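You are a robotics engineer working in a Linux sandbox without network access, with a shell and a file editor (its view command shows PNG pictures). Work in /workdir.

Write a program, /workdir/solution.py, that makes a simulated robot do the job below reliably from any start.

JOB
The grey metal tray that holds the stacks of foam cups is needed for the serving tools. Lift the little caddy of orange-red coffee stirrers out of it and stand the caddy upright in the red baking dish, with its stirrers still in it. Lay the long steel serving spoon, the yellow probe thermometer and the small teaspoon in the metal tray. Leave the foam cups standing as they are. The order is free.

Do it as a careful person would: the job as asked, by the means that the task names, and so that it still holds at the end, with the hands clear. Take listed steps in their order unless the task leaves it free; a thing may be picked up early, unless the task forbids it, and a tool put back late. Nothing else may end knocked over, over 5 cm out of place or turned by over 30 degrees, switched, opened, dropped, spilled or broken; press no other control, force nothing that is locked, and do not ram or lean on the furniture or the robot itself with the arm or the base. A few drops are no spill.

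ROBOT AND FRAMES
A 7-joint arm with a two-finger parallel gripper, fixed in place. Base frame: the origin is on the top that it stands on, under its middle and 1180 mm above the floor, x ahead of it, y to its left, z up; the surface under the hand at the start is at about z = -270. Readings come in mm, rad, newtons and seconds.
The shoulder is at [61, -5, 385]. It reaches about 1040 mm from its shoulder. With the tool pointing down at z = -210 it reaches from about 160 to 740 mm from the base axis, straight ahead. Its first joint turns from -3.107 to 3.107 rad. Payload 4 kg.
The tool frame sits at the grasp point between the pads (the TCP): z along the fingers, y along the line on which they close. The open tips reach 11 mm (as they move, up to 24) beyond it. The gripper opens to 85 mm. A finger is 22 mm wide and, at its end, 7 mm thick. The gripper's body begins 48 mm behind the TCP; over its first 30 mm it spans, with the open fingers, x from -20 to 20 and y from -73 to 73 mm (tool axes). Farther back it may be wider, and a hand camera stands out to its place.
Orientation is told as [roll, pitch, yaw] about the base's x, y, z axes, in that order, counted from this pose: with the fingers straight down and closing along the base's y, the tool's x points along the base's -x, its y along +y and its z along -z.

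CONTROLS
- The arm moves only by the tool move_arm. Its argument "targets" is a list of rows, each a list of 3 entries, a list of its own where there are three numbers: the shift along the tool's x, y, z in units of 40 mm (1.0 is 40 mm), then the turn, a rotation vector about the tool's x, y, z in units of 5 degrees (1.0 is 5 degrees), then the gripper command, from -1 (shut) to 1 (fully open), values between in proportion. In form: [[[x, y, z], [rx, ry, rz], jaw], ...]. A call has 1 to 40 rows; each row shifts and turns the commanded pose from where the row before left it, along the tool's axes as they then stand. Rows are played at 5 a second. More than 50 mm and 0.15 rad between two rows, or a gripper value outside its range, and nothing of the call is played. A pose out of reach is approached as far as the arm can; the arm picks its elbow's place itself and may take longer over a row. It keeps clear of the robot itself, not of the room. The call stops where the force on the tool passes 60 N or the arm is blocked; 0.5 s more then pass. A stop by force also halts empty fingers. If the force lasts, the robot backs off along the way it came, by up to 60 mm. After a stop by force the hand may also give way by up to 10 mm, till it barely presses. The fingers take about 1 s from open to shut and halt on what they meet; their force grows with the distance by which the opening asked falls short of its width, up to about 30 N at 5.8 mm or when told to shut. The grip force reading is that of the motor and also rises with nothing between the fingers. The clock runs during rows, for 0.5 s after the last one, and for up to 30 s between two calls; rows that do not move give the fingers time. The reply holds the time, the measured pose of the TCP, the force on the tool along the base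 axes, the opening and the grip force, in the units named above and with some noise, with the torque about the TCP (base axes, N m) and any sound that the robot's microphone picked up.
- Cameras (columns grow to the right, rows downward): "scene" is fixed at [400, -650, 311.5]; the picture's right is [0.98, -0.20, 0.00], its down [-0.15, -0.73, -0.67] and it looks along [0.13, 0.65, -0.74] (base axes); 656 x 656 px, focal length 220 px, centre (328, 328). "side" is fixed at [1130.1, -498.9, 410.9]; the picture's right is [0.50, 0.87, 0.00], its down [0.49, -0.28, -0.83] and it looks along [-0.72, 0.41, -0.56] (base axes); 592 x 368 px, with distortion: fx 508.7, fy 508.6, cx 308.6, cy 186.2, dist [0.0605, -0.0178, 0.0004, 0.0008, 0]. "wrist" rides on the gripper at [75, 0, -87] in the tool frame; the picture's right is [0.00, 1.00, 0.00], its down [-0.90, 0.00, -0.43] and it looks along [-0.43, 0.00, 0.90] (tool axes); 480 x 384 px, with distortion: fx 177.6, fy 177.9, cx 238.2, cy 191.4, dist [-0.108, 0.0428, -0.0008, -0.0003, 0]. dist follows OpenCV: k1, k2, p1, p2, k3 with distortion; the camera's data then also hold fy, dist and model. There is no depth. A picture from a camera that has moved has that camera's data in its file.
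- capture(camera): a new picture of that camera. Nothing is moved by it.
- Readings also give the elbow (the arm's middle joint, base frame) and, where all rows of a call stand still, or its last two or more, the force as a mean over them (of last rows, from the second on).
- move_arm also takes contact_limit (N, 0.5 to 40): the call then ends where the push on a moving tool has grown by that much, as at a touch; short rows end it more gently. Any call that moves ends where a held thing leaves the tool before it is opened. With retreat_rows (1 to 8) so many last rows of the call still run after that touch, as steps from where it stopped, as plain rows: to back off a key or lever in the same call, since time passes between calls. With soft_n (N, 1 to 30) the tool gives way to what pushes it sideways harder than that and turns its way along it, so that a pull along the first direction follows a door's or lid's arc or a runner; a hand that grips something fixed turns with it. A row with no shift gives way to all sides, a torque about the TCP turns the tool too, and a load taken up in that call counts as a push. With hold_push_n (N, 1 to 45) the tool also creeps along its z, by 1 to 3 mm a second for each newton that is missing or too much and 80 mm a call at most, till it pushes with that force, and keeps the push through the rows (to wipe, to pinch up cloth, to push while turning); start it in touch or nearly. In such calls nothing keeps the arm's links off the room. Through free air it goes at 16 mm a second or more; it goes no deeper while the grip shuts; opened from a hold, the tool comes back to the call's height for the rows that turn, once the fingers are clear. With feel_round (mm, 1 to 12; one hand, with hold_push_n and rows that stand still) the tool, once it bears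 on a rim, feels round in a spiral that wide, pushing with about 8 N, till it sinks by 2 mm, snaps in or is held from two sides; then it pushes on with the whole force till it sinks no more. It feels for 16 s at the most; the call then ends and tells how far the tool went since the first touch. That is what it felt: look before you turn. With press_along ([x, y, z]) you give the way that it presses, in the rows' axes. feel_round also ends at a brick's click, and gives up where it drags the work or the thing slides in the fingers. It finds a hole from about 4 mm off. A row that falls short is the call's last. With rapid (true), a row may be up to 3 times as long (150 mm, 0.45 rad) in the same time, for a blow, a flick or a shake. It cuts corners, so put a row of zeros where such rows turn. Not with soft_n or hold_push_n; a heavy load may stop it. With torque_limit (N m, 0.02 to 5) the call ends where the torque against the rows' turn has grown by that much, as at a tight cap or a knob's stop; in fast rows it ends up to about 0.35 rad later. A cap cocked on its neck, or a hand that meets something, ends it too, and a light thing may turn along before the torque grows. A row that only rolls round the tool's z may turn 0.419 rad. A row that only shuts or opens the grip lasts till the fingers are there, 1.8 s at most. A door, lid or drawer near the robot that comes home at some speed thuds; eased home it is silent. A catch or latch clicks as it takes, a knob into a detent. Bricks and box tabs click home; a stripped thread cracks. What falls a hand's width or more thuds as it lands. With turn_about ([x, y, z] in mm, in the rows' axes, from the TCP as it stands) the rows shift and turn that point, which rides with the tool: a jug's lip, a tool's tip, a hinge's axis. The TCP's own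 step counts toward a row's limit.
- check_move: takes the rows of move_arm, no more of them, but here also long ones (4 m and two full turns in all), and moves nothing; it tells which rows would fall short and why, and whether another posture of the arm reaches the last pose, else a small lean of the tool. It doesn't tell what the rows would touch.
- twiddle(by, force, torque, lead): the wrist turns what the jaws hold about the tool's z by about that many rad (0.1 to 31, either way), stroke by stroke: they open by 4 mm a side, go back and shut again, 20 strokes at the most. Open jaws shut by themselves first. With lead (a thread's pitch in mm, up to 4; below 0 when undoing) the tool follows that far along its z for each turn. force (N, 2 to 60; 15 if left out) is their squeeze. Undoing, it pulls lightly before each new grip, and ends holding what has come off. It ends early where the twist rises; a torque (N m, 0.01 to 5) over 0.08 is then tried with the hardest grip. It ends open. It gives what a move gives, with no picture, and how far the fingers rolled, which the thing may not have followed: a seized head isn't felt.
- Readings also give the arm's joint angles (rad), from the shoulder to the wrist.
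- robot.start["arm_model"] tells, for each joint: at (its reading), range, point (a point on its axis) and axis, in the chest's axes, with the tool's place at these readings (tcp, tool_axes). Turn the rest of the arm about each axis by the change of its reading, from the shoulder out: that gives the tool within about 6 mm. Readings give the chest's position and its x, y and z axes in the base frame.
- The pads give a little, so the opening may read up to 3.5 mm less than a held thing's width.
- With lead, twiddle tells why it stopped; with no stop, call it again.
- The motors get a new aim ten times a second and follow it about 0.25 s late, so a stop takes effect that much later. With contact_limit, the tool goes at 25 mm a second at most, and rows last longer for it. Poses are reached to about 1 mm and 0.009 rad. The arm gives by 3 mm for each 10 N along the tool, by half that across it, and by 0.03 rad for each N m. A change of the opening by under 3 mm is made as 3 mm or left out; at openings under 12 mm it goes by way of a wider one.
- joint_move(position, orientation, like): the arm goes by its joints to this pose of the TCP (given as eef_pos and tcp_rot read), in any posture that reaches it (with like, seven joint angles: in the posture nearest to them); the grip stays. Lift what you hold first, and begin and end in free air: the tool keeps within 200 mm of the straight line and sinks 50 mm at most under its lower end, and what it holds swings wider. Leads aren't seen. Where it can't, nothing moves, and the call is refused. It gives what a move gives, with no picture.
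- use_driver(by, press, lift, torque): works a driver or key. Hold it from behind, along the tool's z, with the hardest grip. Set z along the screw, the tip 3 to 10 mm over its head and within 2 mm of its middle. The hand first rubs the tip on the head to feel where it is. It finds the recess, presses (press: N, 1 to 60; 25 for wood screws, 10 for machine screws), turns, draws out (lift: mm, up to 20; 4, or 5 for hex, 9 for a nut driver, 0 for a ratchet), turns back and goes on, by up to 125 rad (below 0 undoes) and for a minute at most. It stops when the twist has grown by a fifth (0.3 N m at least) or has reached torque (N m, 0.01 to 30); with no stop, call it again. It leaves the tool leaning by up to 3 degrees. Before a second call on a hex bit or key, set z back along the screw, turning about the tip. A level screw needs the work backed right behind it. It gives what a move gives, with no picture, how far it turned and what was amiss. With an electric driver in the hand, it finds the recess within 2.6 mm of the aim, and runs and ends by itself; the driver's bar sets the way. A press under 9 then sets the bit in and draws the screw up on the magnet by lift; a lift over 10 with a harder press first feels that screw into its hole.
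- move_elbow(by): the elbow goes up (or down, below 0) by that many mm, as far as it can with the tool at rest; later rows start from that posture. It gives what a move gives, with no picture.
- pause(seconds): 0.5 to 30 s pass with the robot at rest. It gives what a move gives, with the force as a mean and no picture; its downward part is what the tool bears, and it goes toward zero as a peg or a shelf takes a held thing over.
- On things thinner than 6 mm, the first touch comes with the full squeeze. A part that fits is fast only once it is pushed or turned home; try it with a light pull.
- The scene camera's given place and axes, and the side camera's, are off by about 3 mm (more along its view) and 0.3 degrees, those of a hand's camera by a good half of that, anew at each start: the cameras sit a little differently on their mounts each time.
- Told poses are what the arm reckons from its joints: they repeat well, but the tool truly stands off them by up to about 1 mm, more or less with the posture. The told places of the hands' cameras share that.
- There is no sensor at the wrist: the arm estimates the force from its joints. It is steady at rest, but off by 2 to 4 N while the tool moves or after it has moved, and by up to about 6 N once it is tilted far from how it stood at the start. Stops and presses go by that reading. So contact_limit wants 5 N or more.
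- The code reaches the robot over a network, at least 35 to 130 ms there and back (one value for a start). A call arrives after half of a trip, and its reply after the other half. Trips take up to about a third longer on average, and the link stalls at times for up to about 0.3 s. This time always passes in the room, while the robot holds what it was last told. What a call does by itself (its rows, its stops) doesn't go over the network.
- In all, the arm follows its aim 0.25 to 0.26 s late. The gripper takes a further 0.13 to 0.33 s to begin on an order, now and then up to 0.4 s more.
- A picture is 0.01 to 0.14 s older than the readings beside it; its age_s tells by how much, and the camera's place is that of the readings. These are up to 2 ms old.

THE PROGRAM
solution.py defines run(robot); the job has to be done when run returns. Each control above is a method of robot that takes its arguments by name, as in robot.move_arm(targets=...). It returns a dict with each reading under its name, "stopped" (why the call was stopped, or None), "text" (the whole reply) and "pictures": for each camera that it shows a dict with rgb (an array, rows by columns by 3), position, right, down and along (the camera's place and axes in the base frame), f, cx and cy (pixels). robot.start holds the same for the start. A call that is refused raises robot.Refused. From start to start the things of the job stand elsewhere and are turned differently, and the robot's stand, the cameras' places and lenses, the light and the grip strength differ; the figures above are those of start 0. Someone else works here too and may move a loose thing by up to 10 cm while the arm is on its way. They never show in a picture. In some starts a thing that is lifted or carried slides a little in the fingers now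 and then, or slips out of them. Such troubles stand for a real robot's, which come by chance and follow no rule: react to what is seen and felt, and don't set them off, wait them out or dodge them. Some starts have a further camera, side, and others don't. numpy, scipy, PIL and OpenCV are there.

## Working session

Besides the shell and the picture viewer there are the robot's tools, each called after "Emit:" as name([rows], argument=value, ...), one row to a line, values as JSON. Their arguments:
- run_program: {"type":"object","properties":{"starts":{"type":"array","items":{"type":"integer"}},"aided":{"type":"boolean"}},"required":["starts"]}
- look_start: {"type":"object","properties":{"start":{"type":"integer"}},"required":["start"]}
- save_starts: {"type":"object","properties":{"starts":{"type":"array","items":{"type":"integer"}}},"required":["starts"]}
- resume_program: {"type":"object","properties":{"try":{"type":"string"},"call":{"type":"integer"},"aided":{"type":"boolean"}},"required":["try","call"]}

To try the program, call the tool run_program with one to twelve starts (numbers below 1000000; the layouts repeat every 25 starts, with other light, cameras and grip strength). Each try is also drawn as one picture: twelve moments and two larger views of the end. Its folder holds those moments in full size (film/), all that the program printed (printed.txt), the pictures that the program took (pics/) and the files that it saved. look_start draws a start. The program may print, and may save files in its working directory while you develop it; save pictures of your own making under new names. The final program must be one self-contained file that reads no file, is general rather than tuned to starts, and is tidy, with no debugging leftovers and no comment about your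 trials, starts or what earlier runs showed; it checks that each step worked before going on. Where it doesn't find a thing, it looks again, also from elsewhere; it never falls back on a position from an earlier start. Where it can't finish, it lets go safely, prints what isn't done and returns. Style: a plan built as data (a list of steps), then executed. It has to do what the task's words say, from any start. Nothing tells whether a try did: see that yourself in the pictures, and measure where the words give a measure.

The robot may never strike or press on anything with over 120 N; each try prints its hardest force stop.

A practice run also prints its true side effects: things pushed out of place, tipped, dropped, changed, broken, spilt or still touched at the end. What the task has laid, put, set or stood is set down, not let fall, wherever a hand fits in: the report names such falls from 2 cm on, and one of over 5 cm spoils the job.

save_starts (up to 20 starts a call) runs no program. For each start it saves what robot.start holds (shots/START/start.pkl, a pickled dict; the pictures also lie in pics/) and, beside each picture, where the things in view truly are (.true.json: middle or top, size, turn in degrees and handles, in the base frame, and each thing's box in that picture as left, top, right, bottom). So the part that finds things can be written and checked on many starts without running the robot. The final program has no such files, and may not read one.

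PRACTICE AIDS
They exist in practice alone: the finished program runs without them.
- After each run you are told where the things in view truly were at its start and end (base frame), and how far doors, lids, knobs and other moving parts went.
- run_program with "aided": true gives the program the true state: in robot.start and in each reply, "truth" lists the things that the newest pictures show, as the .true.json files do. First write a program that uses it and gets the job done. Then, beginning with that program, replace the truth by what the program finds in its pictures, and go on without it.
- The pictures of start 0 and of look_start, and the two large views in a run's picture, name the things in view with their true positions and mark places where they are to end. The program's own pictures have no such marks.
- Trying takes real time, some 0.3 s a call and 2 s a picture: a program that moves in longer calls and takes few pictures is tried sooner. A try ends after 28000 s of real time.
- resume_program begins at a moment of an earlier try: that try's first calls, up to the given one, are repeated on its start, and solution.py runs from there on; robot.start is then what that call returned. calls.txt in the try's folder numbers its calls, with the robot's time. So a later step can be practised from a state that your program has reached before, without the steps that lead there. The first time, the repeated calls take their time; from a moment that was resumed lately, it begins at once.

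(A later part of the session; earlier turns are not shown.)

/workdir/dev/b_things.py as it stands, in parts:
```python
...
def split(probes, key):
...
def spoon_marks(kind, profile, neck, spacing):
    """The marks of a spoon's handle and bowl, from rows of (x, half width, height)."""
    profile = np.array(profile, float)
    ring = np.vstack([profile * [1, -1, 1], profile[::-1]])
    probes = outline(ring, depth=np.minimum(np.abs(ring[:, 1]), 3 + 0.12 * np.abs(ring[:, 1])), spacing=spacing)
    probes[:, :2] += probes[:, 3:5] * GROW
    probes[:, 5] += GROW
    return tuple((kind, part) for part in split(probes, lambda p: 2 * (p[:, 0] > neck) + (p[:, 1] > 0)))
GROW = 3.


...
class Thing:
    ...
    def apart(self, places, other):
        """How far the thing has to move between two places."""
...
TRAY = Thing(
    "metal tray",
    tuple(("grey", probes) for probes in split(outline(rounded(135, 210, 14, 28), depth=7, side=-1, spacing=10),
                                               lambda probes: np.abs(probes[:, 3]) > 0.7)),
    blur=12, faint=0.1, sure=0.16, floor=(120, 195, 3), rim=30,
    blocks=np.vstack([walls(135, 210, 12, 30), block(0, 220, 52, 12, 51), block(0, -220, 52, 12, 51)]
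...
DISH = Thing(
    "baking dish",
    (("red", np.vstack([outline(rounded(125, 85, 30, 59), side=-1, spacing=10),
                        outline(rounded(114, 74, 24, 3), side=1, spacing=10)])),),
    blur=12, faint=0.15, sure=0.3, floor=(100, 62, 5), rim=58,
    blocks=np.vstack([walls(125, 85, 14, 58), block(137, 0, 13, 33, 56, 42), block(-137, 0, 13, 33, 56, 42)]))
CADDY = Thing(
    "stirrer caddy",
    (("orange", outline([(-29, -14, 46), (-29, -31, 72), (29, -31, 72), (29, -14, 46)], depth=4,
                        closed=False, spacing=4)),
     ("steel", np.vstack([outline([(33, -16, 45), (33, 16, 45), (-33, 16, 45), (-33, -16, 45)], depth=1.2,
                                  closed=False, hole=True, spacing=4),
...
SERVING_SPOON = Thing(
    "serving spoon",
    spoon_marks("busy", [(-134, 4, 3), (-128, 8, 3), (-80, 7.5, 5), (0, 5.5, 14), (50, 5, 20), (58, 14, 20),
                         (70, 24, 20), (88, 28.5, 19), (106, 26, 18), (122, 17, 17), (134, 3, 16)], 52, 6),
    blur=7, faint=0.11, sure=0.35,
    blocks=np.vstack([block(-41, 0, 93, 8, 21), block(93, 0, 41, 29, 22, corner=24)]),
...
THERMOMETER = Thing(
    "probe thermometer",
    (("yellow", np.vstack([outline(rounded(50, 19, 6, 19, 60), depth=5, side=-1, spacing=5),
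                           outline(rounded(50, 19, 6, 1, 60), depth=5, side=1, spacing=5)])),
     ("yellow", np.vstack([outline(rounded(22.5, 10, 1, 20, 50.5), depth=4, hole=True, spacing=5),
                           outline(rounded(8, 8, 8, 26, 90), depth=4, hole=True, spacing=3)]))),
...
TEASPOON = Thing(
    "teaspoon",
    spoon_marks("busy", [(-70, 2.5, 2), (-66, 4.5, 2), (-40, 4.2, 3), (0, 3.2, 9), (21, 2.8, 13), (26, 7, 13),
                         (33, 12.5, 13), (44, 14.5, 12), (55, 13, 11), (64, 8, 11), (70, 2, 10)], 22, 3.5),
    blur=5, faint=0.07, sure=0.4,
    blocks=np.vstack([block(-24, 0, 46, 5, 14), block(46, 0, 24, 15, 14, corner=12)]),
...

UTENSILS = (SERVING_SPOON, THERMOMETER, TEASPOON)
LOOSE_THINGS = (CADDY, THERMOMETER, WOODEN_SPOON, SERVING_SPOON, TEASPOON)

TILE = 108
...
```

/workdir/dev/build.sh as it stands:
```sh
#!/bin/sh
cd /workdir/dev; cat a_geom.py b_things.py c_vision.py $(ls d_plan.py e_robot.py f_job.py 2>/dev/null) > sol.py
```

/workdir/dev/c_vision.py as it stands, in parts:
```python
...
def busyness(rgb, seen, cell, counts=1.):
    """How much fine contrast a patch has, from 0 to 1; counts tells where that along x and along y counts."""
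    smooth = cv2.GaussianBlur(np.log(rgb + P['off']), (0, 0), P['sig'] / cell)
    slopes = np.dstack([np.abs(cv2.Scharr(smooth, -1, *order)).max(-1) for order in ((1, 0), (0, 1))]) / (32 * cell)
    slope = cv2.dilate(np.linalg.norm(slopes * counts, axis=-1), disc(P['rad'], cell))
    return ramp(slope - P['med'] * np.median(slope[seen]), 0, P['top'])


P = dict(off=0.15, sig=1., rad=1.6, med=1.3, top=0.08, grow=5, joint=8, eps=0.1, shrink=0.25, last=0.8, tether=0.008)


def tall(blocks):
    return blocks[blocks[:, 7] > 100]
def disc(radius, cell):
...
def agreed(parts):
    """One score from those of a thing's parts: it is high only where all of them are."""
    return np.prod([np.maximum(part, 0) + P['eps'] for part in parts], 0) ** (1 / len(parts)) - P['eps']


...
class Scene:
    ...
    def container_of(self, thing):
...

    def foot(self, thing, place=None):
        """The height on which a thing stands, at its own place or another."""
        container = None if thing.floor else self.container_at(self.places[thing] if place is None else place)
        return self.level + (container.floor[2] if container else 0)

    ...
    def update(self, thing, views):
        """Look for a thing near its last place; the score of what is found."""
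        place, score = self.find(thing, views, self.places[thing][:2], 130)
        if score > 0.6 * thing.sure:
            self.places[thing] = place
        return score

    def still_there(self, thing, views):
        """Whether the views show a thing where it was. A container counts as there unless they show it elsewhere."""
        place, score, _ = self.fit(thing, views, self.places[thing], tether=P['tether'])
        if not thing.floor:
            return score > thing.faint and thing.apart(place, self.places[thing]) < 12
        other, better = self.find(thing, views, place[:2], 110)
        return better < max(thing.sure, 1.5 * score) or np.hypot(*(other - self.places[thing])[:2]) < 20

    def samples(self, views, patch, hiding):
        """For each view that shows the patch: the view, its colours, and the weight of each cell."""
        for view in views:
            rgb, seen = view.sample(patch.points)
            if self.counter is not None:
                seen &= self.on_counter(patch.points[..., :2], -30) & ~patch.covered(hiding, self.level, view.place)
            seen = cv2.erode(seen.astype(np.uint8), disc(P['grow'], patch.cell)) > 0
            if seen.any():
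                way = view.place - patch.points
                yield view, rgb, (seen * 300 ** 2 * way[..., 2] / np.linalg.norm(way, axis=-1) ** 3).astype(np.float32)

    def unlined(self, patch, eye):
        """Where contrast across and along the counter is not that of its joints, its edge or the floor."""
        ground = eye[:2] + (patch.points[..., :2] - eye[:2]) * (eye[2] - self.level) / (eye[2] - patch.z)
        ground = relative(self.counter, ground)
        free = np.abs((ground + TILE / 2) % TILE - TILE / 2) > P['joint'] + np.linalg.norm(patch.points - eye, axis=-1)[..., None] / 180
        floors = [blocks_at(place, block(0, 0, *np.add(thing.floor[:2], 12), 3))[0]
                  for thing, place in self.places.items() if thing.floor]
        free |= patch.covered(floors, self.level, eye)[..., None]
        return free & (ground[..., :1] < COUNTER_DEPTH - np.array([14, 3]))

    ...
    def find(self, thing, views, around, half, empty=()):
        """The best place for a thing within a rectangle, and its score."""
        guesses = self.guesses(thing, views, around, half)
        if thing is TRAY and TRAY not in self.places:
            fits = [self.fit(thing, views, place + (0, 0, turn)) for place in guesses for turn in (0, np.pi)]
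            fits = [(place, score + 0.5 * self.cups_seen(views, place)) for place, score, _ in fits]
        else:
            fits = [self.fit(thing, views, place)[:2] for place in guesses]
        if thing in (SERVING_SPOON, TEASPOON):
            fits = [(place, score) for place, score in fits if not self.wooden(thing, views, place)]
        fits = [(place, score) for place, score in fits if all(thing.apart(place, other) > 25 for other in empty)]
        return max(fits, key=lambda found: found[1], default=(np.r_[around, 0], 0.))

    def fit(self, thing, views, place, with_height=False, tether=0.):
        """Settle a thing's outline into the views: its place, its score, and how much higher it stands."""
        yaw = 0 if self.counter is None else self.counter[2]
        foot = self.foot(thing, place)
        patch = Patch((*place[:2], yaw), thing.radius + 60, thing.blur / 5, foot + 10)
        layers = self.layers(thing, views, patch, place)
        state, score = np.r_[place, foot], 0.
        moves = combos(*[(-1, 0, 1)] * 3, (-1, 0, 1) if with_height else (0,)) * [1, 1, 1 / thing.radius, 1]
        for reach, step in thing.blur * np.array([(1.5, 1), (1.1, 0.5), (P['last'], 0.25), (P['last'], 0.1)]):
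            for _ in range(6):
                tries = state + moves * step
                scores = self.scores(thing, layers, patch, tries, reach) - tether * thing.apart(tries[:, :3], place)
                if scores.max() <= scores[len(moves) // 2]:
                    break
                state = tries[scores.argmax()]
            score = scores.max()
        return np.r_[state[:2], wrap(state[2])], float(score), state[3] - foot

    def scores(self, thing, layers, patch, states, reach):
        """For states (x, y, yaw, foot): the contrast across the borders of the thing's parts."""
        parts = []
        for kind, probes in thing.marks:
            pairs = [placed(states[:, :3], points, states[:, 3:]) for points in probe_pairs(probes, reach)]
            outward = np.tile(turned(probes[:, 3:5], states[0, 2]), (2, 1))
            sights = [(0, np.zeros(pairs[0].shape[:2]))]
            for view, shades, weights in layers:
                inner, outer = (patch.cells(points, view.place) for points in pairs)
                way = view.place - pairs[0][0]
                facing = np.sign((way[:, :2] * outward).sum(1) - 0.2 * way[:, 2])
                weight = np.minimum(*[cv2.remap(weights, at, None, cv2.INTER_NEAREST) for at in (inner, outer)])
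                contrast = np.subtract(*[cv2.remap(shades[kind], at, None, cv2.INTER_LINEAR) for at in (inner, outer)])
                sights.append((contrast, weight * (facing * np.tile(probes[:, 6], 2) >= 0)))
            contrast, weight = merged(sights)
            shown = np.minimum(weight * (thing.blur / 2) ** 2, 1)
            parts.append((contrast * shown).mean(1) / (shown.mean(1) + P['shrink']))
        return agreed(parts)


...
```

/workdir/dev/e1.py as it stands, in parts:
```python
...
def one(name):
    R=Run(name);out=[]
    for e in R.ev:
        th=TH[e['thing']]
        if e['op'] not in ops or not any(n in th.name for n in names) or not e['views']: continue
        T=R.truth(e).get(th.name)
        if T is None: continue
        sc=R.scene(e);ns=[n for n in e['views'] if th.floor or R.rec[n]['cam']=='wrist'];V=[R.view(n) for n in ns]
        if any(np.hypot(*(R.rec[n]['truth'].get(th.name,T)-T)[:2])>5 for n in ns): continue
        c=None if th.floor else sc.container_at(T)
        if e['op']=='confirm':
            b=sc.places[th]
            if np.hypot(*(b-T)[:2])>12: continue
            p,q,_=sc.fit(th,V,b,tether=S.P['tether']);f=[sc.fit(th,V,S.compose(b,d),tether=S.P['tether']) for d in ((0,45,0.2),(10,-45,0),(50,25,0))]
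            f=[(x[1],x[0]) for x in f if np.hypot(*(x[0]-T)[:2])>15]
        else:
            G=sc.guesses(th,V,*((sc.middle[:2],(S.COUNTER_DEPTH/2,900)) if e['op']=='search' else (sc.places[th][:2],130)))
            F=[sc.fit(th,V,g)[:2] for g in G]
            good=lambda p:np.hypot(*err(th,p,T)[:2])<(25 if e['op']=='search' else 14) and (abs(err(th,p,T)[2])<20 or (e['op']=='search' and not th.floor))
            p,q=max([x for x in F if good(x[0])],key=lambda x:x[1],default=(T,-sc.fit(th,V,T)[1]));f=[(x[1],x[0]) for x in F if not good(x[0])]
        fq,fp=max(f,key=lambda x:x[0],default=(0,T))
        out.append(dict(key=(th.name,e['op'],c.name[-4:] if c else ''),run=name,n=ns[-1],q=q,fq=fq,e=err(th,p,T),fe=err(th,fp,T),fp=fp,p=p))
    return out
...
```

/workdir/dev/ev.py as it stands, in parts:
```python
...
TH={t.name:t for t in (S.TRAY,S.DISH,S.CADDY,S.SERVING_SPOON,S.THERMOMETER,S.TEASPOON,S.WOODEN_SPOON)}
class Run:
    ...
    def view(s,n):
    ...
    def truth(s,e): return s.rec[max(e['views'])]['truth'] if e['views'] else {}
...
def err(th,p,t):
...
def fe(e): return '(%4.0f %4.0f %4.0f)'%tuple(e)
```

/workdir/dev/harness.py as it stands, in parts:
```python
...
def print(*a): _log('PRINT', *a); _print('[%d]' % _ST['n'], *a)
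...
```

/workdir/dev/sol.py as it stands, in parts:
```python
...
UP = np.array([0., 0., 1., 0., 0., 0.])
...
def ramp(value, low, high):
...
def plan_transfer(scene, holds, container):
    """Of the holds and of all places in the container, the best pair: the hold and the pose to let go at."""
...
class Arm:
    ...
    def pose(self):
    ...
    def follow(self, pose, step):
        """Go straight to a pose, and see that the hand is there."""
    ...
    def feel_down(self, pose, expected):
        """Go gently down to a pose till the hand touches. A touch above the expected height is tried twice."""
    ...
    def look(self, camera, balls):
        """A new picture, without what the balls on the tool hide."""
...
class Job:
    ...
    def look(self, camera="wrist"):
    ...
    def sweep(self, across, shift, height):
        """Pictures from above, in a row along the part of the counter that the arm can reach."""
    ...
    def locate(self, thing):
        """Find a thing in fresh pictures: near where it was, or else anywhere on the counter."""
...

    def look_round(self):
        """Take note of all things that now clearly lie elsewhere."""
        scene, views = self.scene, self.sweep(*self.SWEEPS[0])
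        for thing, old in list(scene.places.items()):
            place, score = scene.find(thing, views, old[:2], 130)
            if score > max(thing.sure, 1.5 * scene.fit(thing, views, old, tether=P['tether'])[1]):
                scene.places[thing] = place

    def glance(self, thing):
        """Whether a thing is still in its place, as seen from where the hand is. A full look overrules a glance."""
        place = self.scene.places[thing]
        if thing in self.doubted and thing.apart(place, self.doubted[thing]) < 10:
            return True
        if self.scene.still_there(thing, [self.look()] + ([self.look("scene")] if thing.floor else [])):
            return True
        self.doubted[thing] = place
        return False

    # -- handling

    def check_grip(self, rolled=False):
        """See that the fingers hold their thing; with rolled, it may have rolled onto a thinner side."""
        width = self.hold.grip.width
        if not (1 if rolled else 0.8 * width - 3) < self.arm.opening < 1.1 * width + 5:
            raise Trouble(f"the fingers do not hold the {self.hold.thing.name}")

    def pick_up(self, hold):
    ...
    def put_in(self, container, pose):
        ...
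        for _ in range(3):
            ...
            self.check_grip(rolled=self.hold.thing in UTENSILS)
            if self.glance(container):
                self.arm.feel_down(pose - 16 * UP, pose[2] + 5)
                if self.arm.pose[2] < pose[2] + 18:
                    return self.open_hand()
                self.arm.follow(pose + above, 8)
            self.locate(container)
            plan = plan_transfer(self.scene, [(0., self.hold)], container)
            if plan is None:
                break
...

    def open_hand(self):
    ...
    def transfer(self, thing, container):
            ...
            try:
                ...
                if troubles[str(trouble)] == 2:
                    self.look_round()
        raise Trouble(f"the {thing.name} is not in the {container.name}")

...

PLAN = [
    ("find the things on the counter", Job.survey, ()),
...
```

```bash
cd /workdir; rm -rf dev_bak2; cp -r dev dev_bak2; cd dev; python3 - <<'E'
import re
def sub(f,pairs):
    s=open(f).read()
    for a,b in pairs:
        assert s.count(a)==1,(f,a,s.count(a))
        s=s.replace(a,b)
    open(f,'w').write(s)
sub('b_things.py',[
('''    """The marks of a spoon's handle and bowl, from rows of (x, half width, height)."""
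''','''    """The marks of a spoon's handle and bowl, from rows of (x, half width, height), widened by their blur."""
'''),
('''    probes[:, :2] += probes[:, 3:5] * GROW
    probes[:, 5] += GROW
''','''    probes[:, :2] += 3 * probes[:, 3:5]
    probes[:, 5] += 3
'''),
('GROW = 3.\n',''),
('blur=5, faint=0.07, sure=0.4,','blur=5, faint=0.07, sure=0.45,'),
('UTENSILS = (SERVING_SPOON, THERMOMETER, TEASPOON)\n','STEEL_SPOONS = (SERVING_SPOON, TEASPOON)\nUTENSILS = (SERVING_SPOON, THERMOMETER, TEASPOON)\n'),
])
sub('c_vision.py',[
("np.log(rgb + P['off']), (0, 0), P['sig'] / cell)","np.log(rgb + 0.15), (0, 0), 1 / cell)"),
("disc(P['rad'], cell)","disc(1.6, cell)"),
("ramp(slope - P['med'] * np.median(slope[seen]), 0, P['top'])","ramp(slope - 1.3 * np.median(slope[seen]), 0, 0.08)"),
("P = dict(off=0.15, sig=1., rad=1.6, med=1.3, top=0.08, grow=5, joint=8, eps=0.1, shrink=0.25, last=0.8, tether=0.008)\n\n\n",""),
("np.maximum(part, 0) + P['eps'] for part in parts], 0) ** (1 / len(parts)) - P['eps']","np.maximum(part, 0) + 0.1 for part in parts], 0) ** (1 / len(parts)) - 0.1"),
("tether=P['tether'])\n        if not thing.floor","tethered=True)\n        if not thing.floor"),
("disc(P['grow'], patch.cell)","disc(5, patch.cell)"),
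("""        free = np.abs((ground + TILE / 2) % TILE - TILE / 2) > P['joint'] + np.linalg.norm(patch.points - eye, axis=-1)[..., None] / 180
""","""        width = 8 + np.linalg.norm(patch.points - eye, axis=-1, keepdims=True) / 180
        free = np.abs((ground + TILE / 2) % TILE - TILE / 2) > width
"""),
("with_height=False, tether=0.):\n        \"\"\"Settle a thing's outline into the views: its place, its score, and how much higher it stands.\"\"\"",
 "with_height=False, tethered=False):\n        \"\"\"Settle a thing's outline into the views: its place, its score, and how much higher it stands.\n\n        A tethered outline loses score by moving away from the given place.\n        \"\"\""),
("(P['last'], 0.25), (P['last'], 0.1)","(0.8, 0.25), (0.8, 0.1)"),
("""                scores = self.scores(thing, layers, patch, tries, reach) - tether * thing.apart(tries[:, :3], place)
""","""                scores = self.scores(thing, layers, patch, tries, reach)
                scores -= 0.008 * tethered * thing.apart(tries[:, :3], place)
"""),
("(shown.mean(1) + P['shrink'])","(shown.mean(1) + 0.25)"),
("if thing in (SERVING_SPOON, TEASPOON):","if thing in STEEL_SPOONS:"),
('''        place, score = self.find(thing, views, self.places[thing][:2], 130)
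        if score > 0.6 * thing.sure:
            self.places[thing] = place
        return score
''','''        last = self.places[thing]
        place, score = self.find(thing, views, last[:2], 130)
        if thing in STEEL_SPOONS:
            del self.places[thing]
            if self.rivals_seen(thing, views, place, score):
                place, score = self.find(thing, views, last[:2], 130)
        self.places[thing] = place if score > 0.6 * thing.sure else last
        return score

    def rivals_seen(self, spoon, views, place, score):
        """Take note of other utensils that show more clearly than a spoon at its place; whether any are new there."""
        news = False
        for rival in UTENSILS:
            if rival is not spoon:
                other, its_score = self.find(rival, views, place[:2], 110)
                known = rival in self.places and rival.apart(other, self.places[rival]) < 10
                if its_score / rival.sure > max(score / spoon.sure, 1) and not known:
                    self.places[rival], news = other, True
                    self.certain.discard(rival)
        return news

    def moves_seen(self, things, views):
        """Take note of those of the things that clearly lie elsewhere now; whether there are any."""
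        news = False
        for thing in things:
            old = self.places[thing]
            place, score = self.find(thing, views, old[:2], 130)
            if score > max(thing.sure, 1.5 * self.fit(thing, views, old, tethered=True)[1]):
                self.places[thing], news = place, True
        return news
'''),
('''    def foot(self, thing, place=None):''','''    def contents(self, container):
        return [thing for thing in UTENSILS if thing in self.places and self.container_of(thing) is container]

    def foot(self, thing, place=None):'''),
])
sub('f_job.py',[
('''    def look_round(self):
        """Take note of all things that now clearly lie elsewhere."""
        scene, views = self.scene, self.sweep(*self.SWEEPS[0])
        for thing, old in list(scene.places.items()):
            place, score = scene.find(thing, views, old[:2], 130)
            if score > max(thing.sure, 1.5 * scene.fit(thing, views, old, tether=P['tether'])[1]):
                scene.places[thing] = place

''',''),
("self.look_round()","self.scene.moves_seen(list(self.scene.places), self.sweep(*self.SWEEPS[0]))"),
('''            if self.glance(container):
                self.arm.feel_down(pose - 16 * UP, pose[2] + 5)
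                if self.arm.pose[2] < pose[2] + 18:
                    return self.open_hand()
                self.arm.follow(pose + above, 8)
            self.locate(container)
            plan = plan_transfer(self.scene, [(0., self.hold)], container)
''','''            if not self.glance(container):
                self.locate(container)
            elif not self.contents_moved(container):
                self.arm.feel_down(pose - 16 * UP, pose[2] + 5)
                if self.arm.pose[2] < pose[2] + 18:
                    return self.open_hand()
                self.arm.follow(pose + above, 8)
                self.locate(container)
            plan = plan_transfer(self.scene, [(0., self.hold)], container)
'''),
('''    # -- handling
''','''    def contents_moved(self, container):
        """Whether what already lies in a container is seen elsewhere than it was."""
        others = [thing for thing in self.scene.contents(container) if thing is not self.hold.thing]
        return bool(others) and self.scene.moves_seen(others, [self.look()])

    # -- handling
'''),
])
s=open('f_job.py').read()
s=s[:s.index('PLAN = [')]+'''TRANSFERS = [
    ("stand the stirrer caddy in the baking dish", Job.transfer, (CADDY, DISH)),
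    ("lay the serving spoon in the tray", Job.transfer, (SERVING_SPOON, TRAY)),
    ("lay the thermometer in the tray", Job.transfer, (THERMOMETER, TRAY)),
    ("lay the teaspoon in the tray", Job.transfer, (TEASPOON, TRAY)),
]

PLAN = [
    ("find the things on the counter", Job.survey, ()),
    *TRANSFERS,
    *TRANSFERS,   # a second round sees that all still holds, and mends what does not
    ("take the hand clear", Job.withdraw, ()),
]


def run(robot):
    job, undone = Job(robot), {what: "not begun" for what, _, _ in PLAN}
    for what, step, arguments in PLAN:
        try:
            step(job, *arguments)
            undone.pop(what, None)
        except Trouble as trouble:
            undone[what] = trouble
            if step is Job.survey:
                break
    print("\\n".join(f"Not done: {what} ({why})" for what, why in undone.items()) or "The job is done.")
'''
open('f_job.py','w').write(s)
E
sed -i "s/tether=S.P\['tether'\]/tethered=True/g" e1.py; cat build.sh mk.sh; sh build.sh; grep -n "P\[" sol.py; awk 'length>120{print FILENAME":"FNR": "length}' ?_*.py
cat > e4.py <<'E'
# replay update events with the present code
import os;os.environ['OMP_NUM_THREADS']=os.environ['OPENBLAS_NUM_THREADS']='1'
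from ev import *
import sys,cv2,multiprocessing as mp
cv2.setNumThreads(1)
def one(name):
    R=Run(name);out=[]
    for e in R.ev:
        th=TH[e['thing']]
        if e['op']!='update' or th not in S.STEEL_SPOONS or not e['views']: continue
        sc=R.scene(e);V=[R.view(n) for n in e['views']];T=R.truth(e);old=dict(sc.places)
        q=sc.update(th,V);s='%s %d %s %.2f %s'%(name,e['views'][-1],th.name,q,fe(err(th,sc.places[th],T[th.name])))
        ch=[(t.name,fe(err(t,p,T[t.name]))) for t,p in sc.places.items() if t is not th and (t not in old or (old[t]!=p).any())]
        if ch or q<th.sure or np.hypot(*(sc.places[th]-T[th.name])[:2])>10: out.append(s+' '+str(ch))
    return out
rs=[os.path.basename(os.path.dirname(f)) for p in sys.argv[1].split(',') for f in sorted(glob.glob(f'/workdir/runs/{p}/rec.pkl'))]
with mp.Pool(2) as pool: print('\n'.join(sum(pool.map(one,rs,1),[])))
E
time python3 e4.py '013*,012_start76,012_start120,011_start77'
```

```text
#!/bin/sh
cd /workdir/dev; cat a_geom.py b_things.py c_vision.py $(ls d_plan.py e_robot.py f_job.py 2>/dev/null) > sol.py
#!/bin/sh
# mk.sh True|False : solution.py = program + dev harness (crutch on/off)
cd /workdir/dev; sh build.sh; (cat sol.py; sed "s/__CRUTCH__/$1/" harness.py) > ../solution.py; python3 -c "import ast;ast.parse(open('../solution.py').read())"
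809:    joints = np.column_stack([turn, angle(UP[:3], upper, hinge), angle(normal, hinge, upper),
013_start121 49 serving spoon 0.10 ( 628  110  136) [('teaspoon', '(   5   -3    1)')]
013_start121 52 serving spoon 0.10 ( 627  109  136) [('teaspoon', '(   4   -3    0)')]
013_start121 55 serving spoon 0.10 ( 628  109  136) [('teaspoon', '(   1   -4   -0)')]
013_start121 58 serving spoon 0.14 ( 630  108  135) [('teaspoon', '(   2   -3    0)')]
013_start121 65 serving spoon 0.12 ( 627  109  136) [('teaspoon', '(   3   -3    0)')]
013_start121 67 serving spoon 0.13 ( 598  141  135) [('teaspoon', '(   2   -3    0)')]
013_start121 70 serving spoon 0.08 ( 629  108  136) [('teaspoon', '(   2   -4    0)')]
013_start121 87 serving spoon 0.16 ( 584   87  138) []
013_start121 89 serving spoon 0.10 ( 584   87  138) []
013_start121 166 teaspoon 0.21 (  -1   -4   -6) [('serving spoon', '(   0   -2   -2)')]
013_start121 169 teaspoon 0.19 (  -1   -4   -6) [('serving spoon', '(   0   -3   -2)')]
013_start121 172 teaspoon 0.20 (  -1   -4   -6) [('serving spoon', '(   4   -3   -2)')]
013_start121 176 teaspoon 0.27 (  -1   -4   -6) [('serving spoon', '(   4   -2   -1)')]
013_start121 192 teaspoon 0.22 ( -74  129  -34) [('serving spoon', '(   5   -2   -1)')]
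013_start121 194 teaspoon 0.22 (-130  176  -34) [('serving spoon', '(   5   -4   -0)')]
013_start121 196 teaspoon 0.17 (-133  178  140) [('serving spoon', '(   3   -5   -1)')]
013_start146 52 serving spoon 0.11 ( 627  108  136) [('teaspoon', '(   4   -2   -1)')]
013_start146 55 serving spoon 0.11 ( 625  108  135) [('teaspoon', '(   4   -2   -1)')]
013_start146 58 serving spoon 0.05 ( 628  108  135) [('teaspoon', '(   1   -3   -1)')]
013_start146 61 serving spoon 0.13 ( 629  107  135) [('teaspoon', '(   2   -3   -1)')]
013_start146 68 serving spoon 0.27 ( 554  140  127) []
013_start146 70 serving spoon 0.09 ( 554  140  127) [('teaspoon', '(   3   -3    0)')]
013_start146 73 serving spoon 0.06 ( 570  126  138) [('teaspoon', '(   3   -3    0)')]
013_start146 76 serving spoon 0.09 ( 569  126  137) [('teaspoon', '(   5   -2    0)')]
013_start146 97 serving spoon 0.12 ( 566  123  137) [('teaspoon', '(   3   -2    0)')]
013_start146 99 serving spoon 0.11 ( 542  150  138) [('teaspoon', '(   3   -2    0)')]
013_start146 102 serving spoon 0.11 ( 568  125  137) [('teaspoon', '(   3   -3    0)')]
013_start146 105 serving spoon 0.09 ( 569  125  137) [('teaspoon', '(   3   -3    0)')]
013_start146 121 serving spoon 0.09 ( 570  127  137) [('teaspoon', '(   2   -2    0)')]
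013_start146 123 serving spoon 0.06 ( 570  127  137) [('teaspoon', '(   2   -2    0)')]
013_start146 125 serving spoon 0.07 ( 570  127  137) [('teaspoon', '(   1   -3    0)')]
013_start146 129 serving spoon 0.10 ( 546  161  120) [('teaspoon', '(   3   -2    2)')]
real	3m25.606s
user	5m45.740s
sys	0m0.457s
```

```bash
cd /workdir/dev; sh mk.sh False
```

```text
(no output)
```

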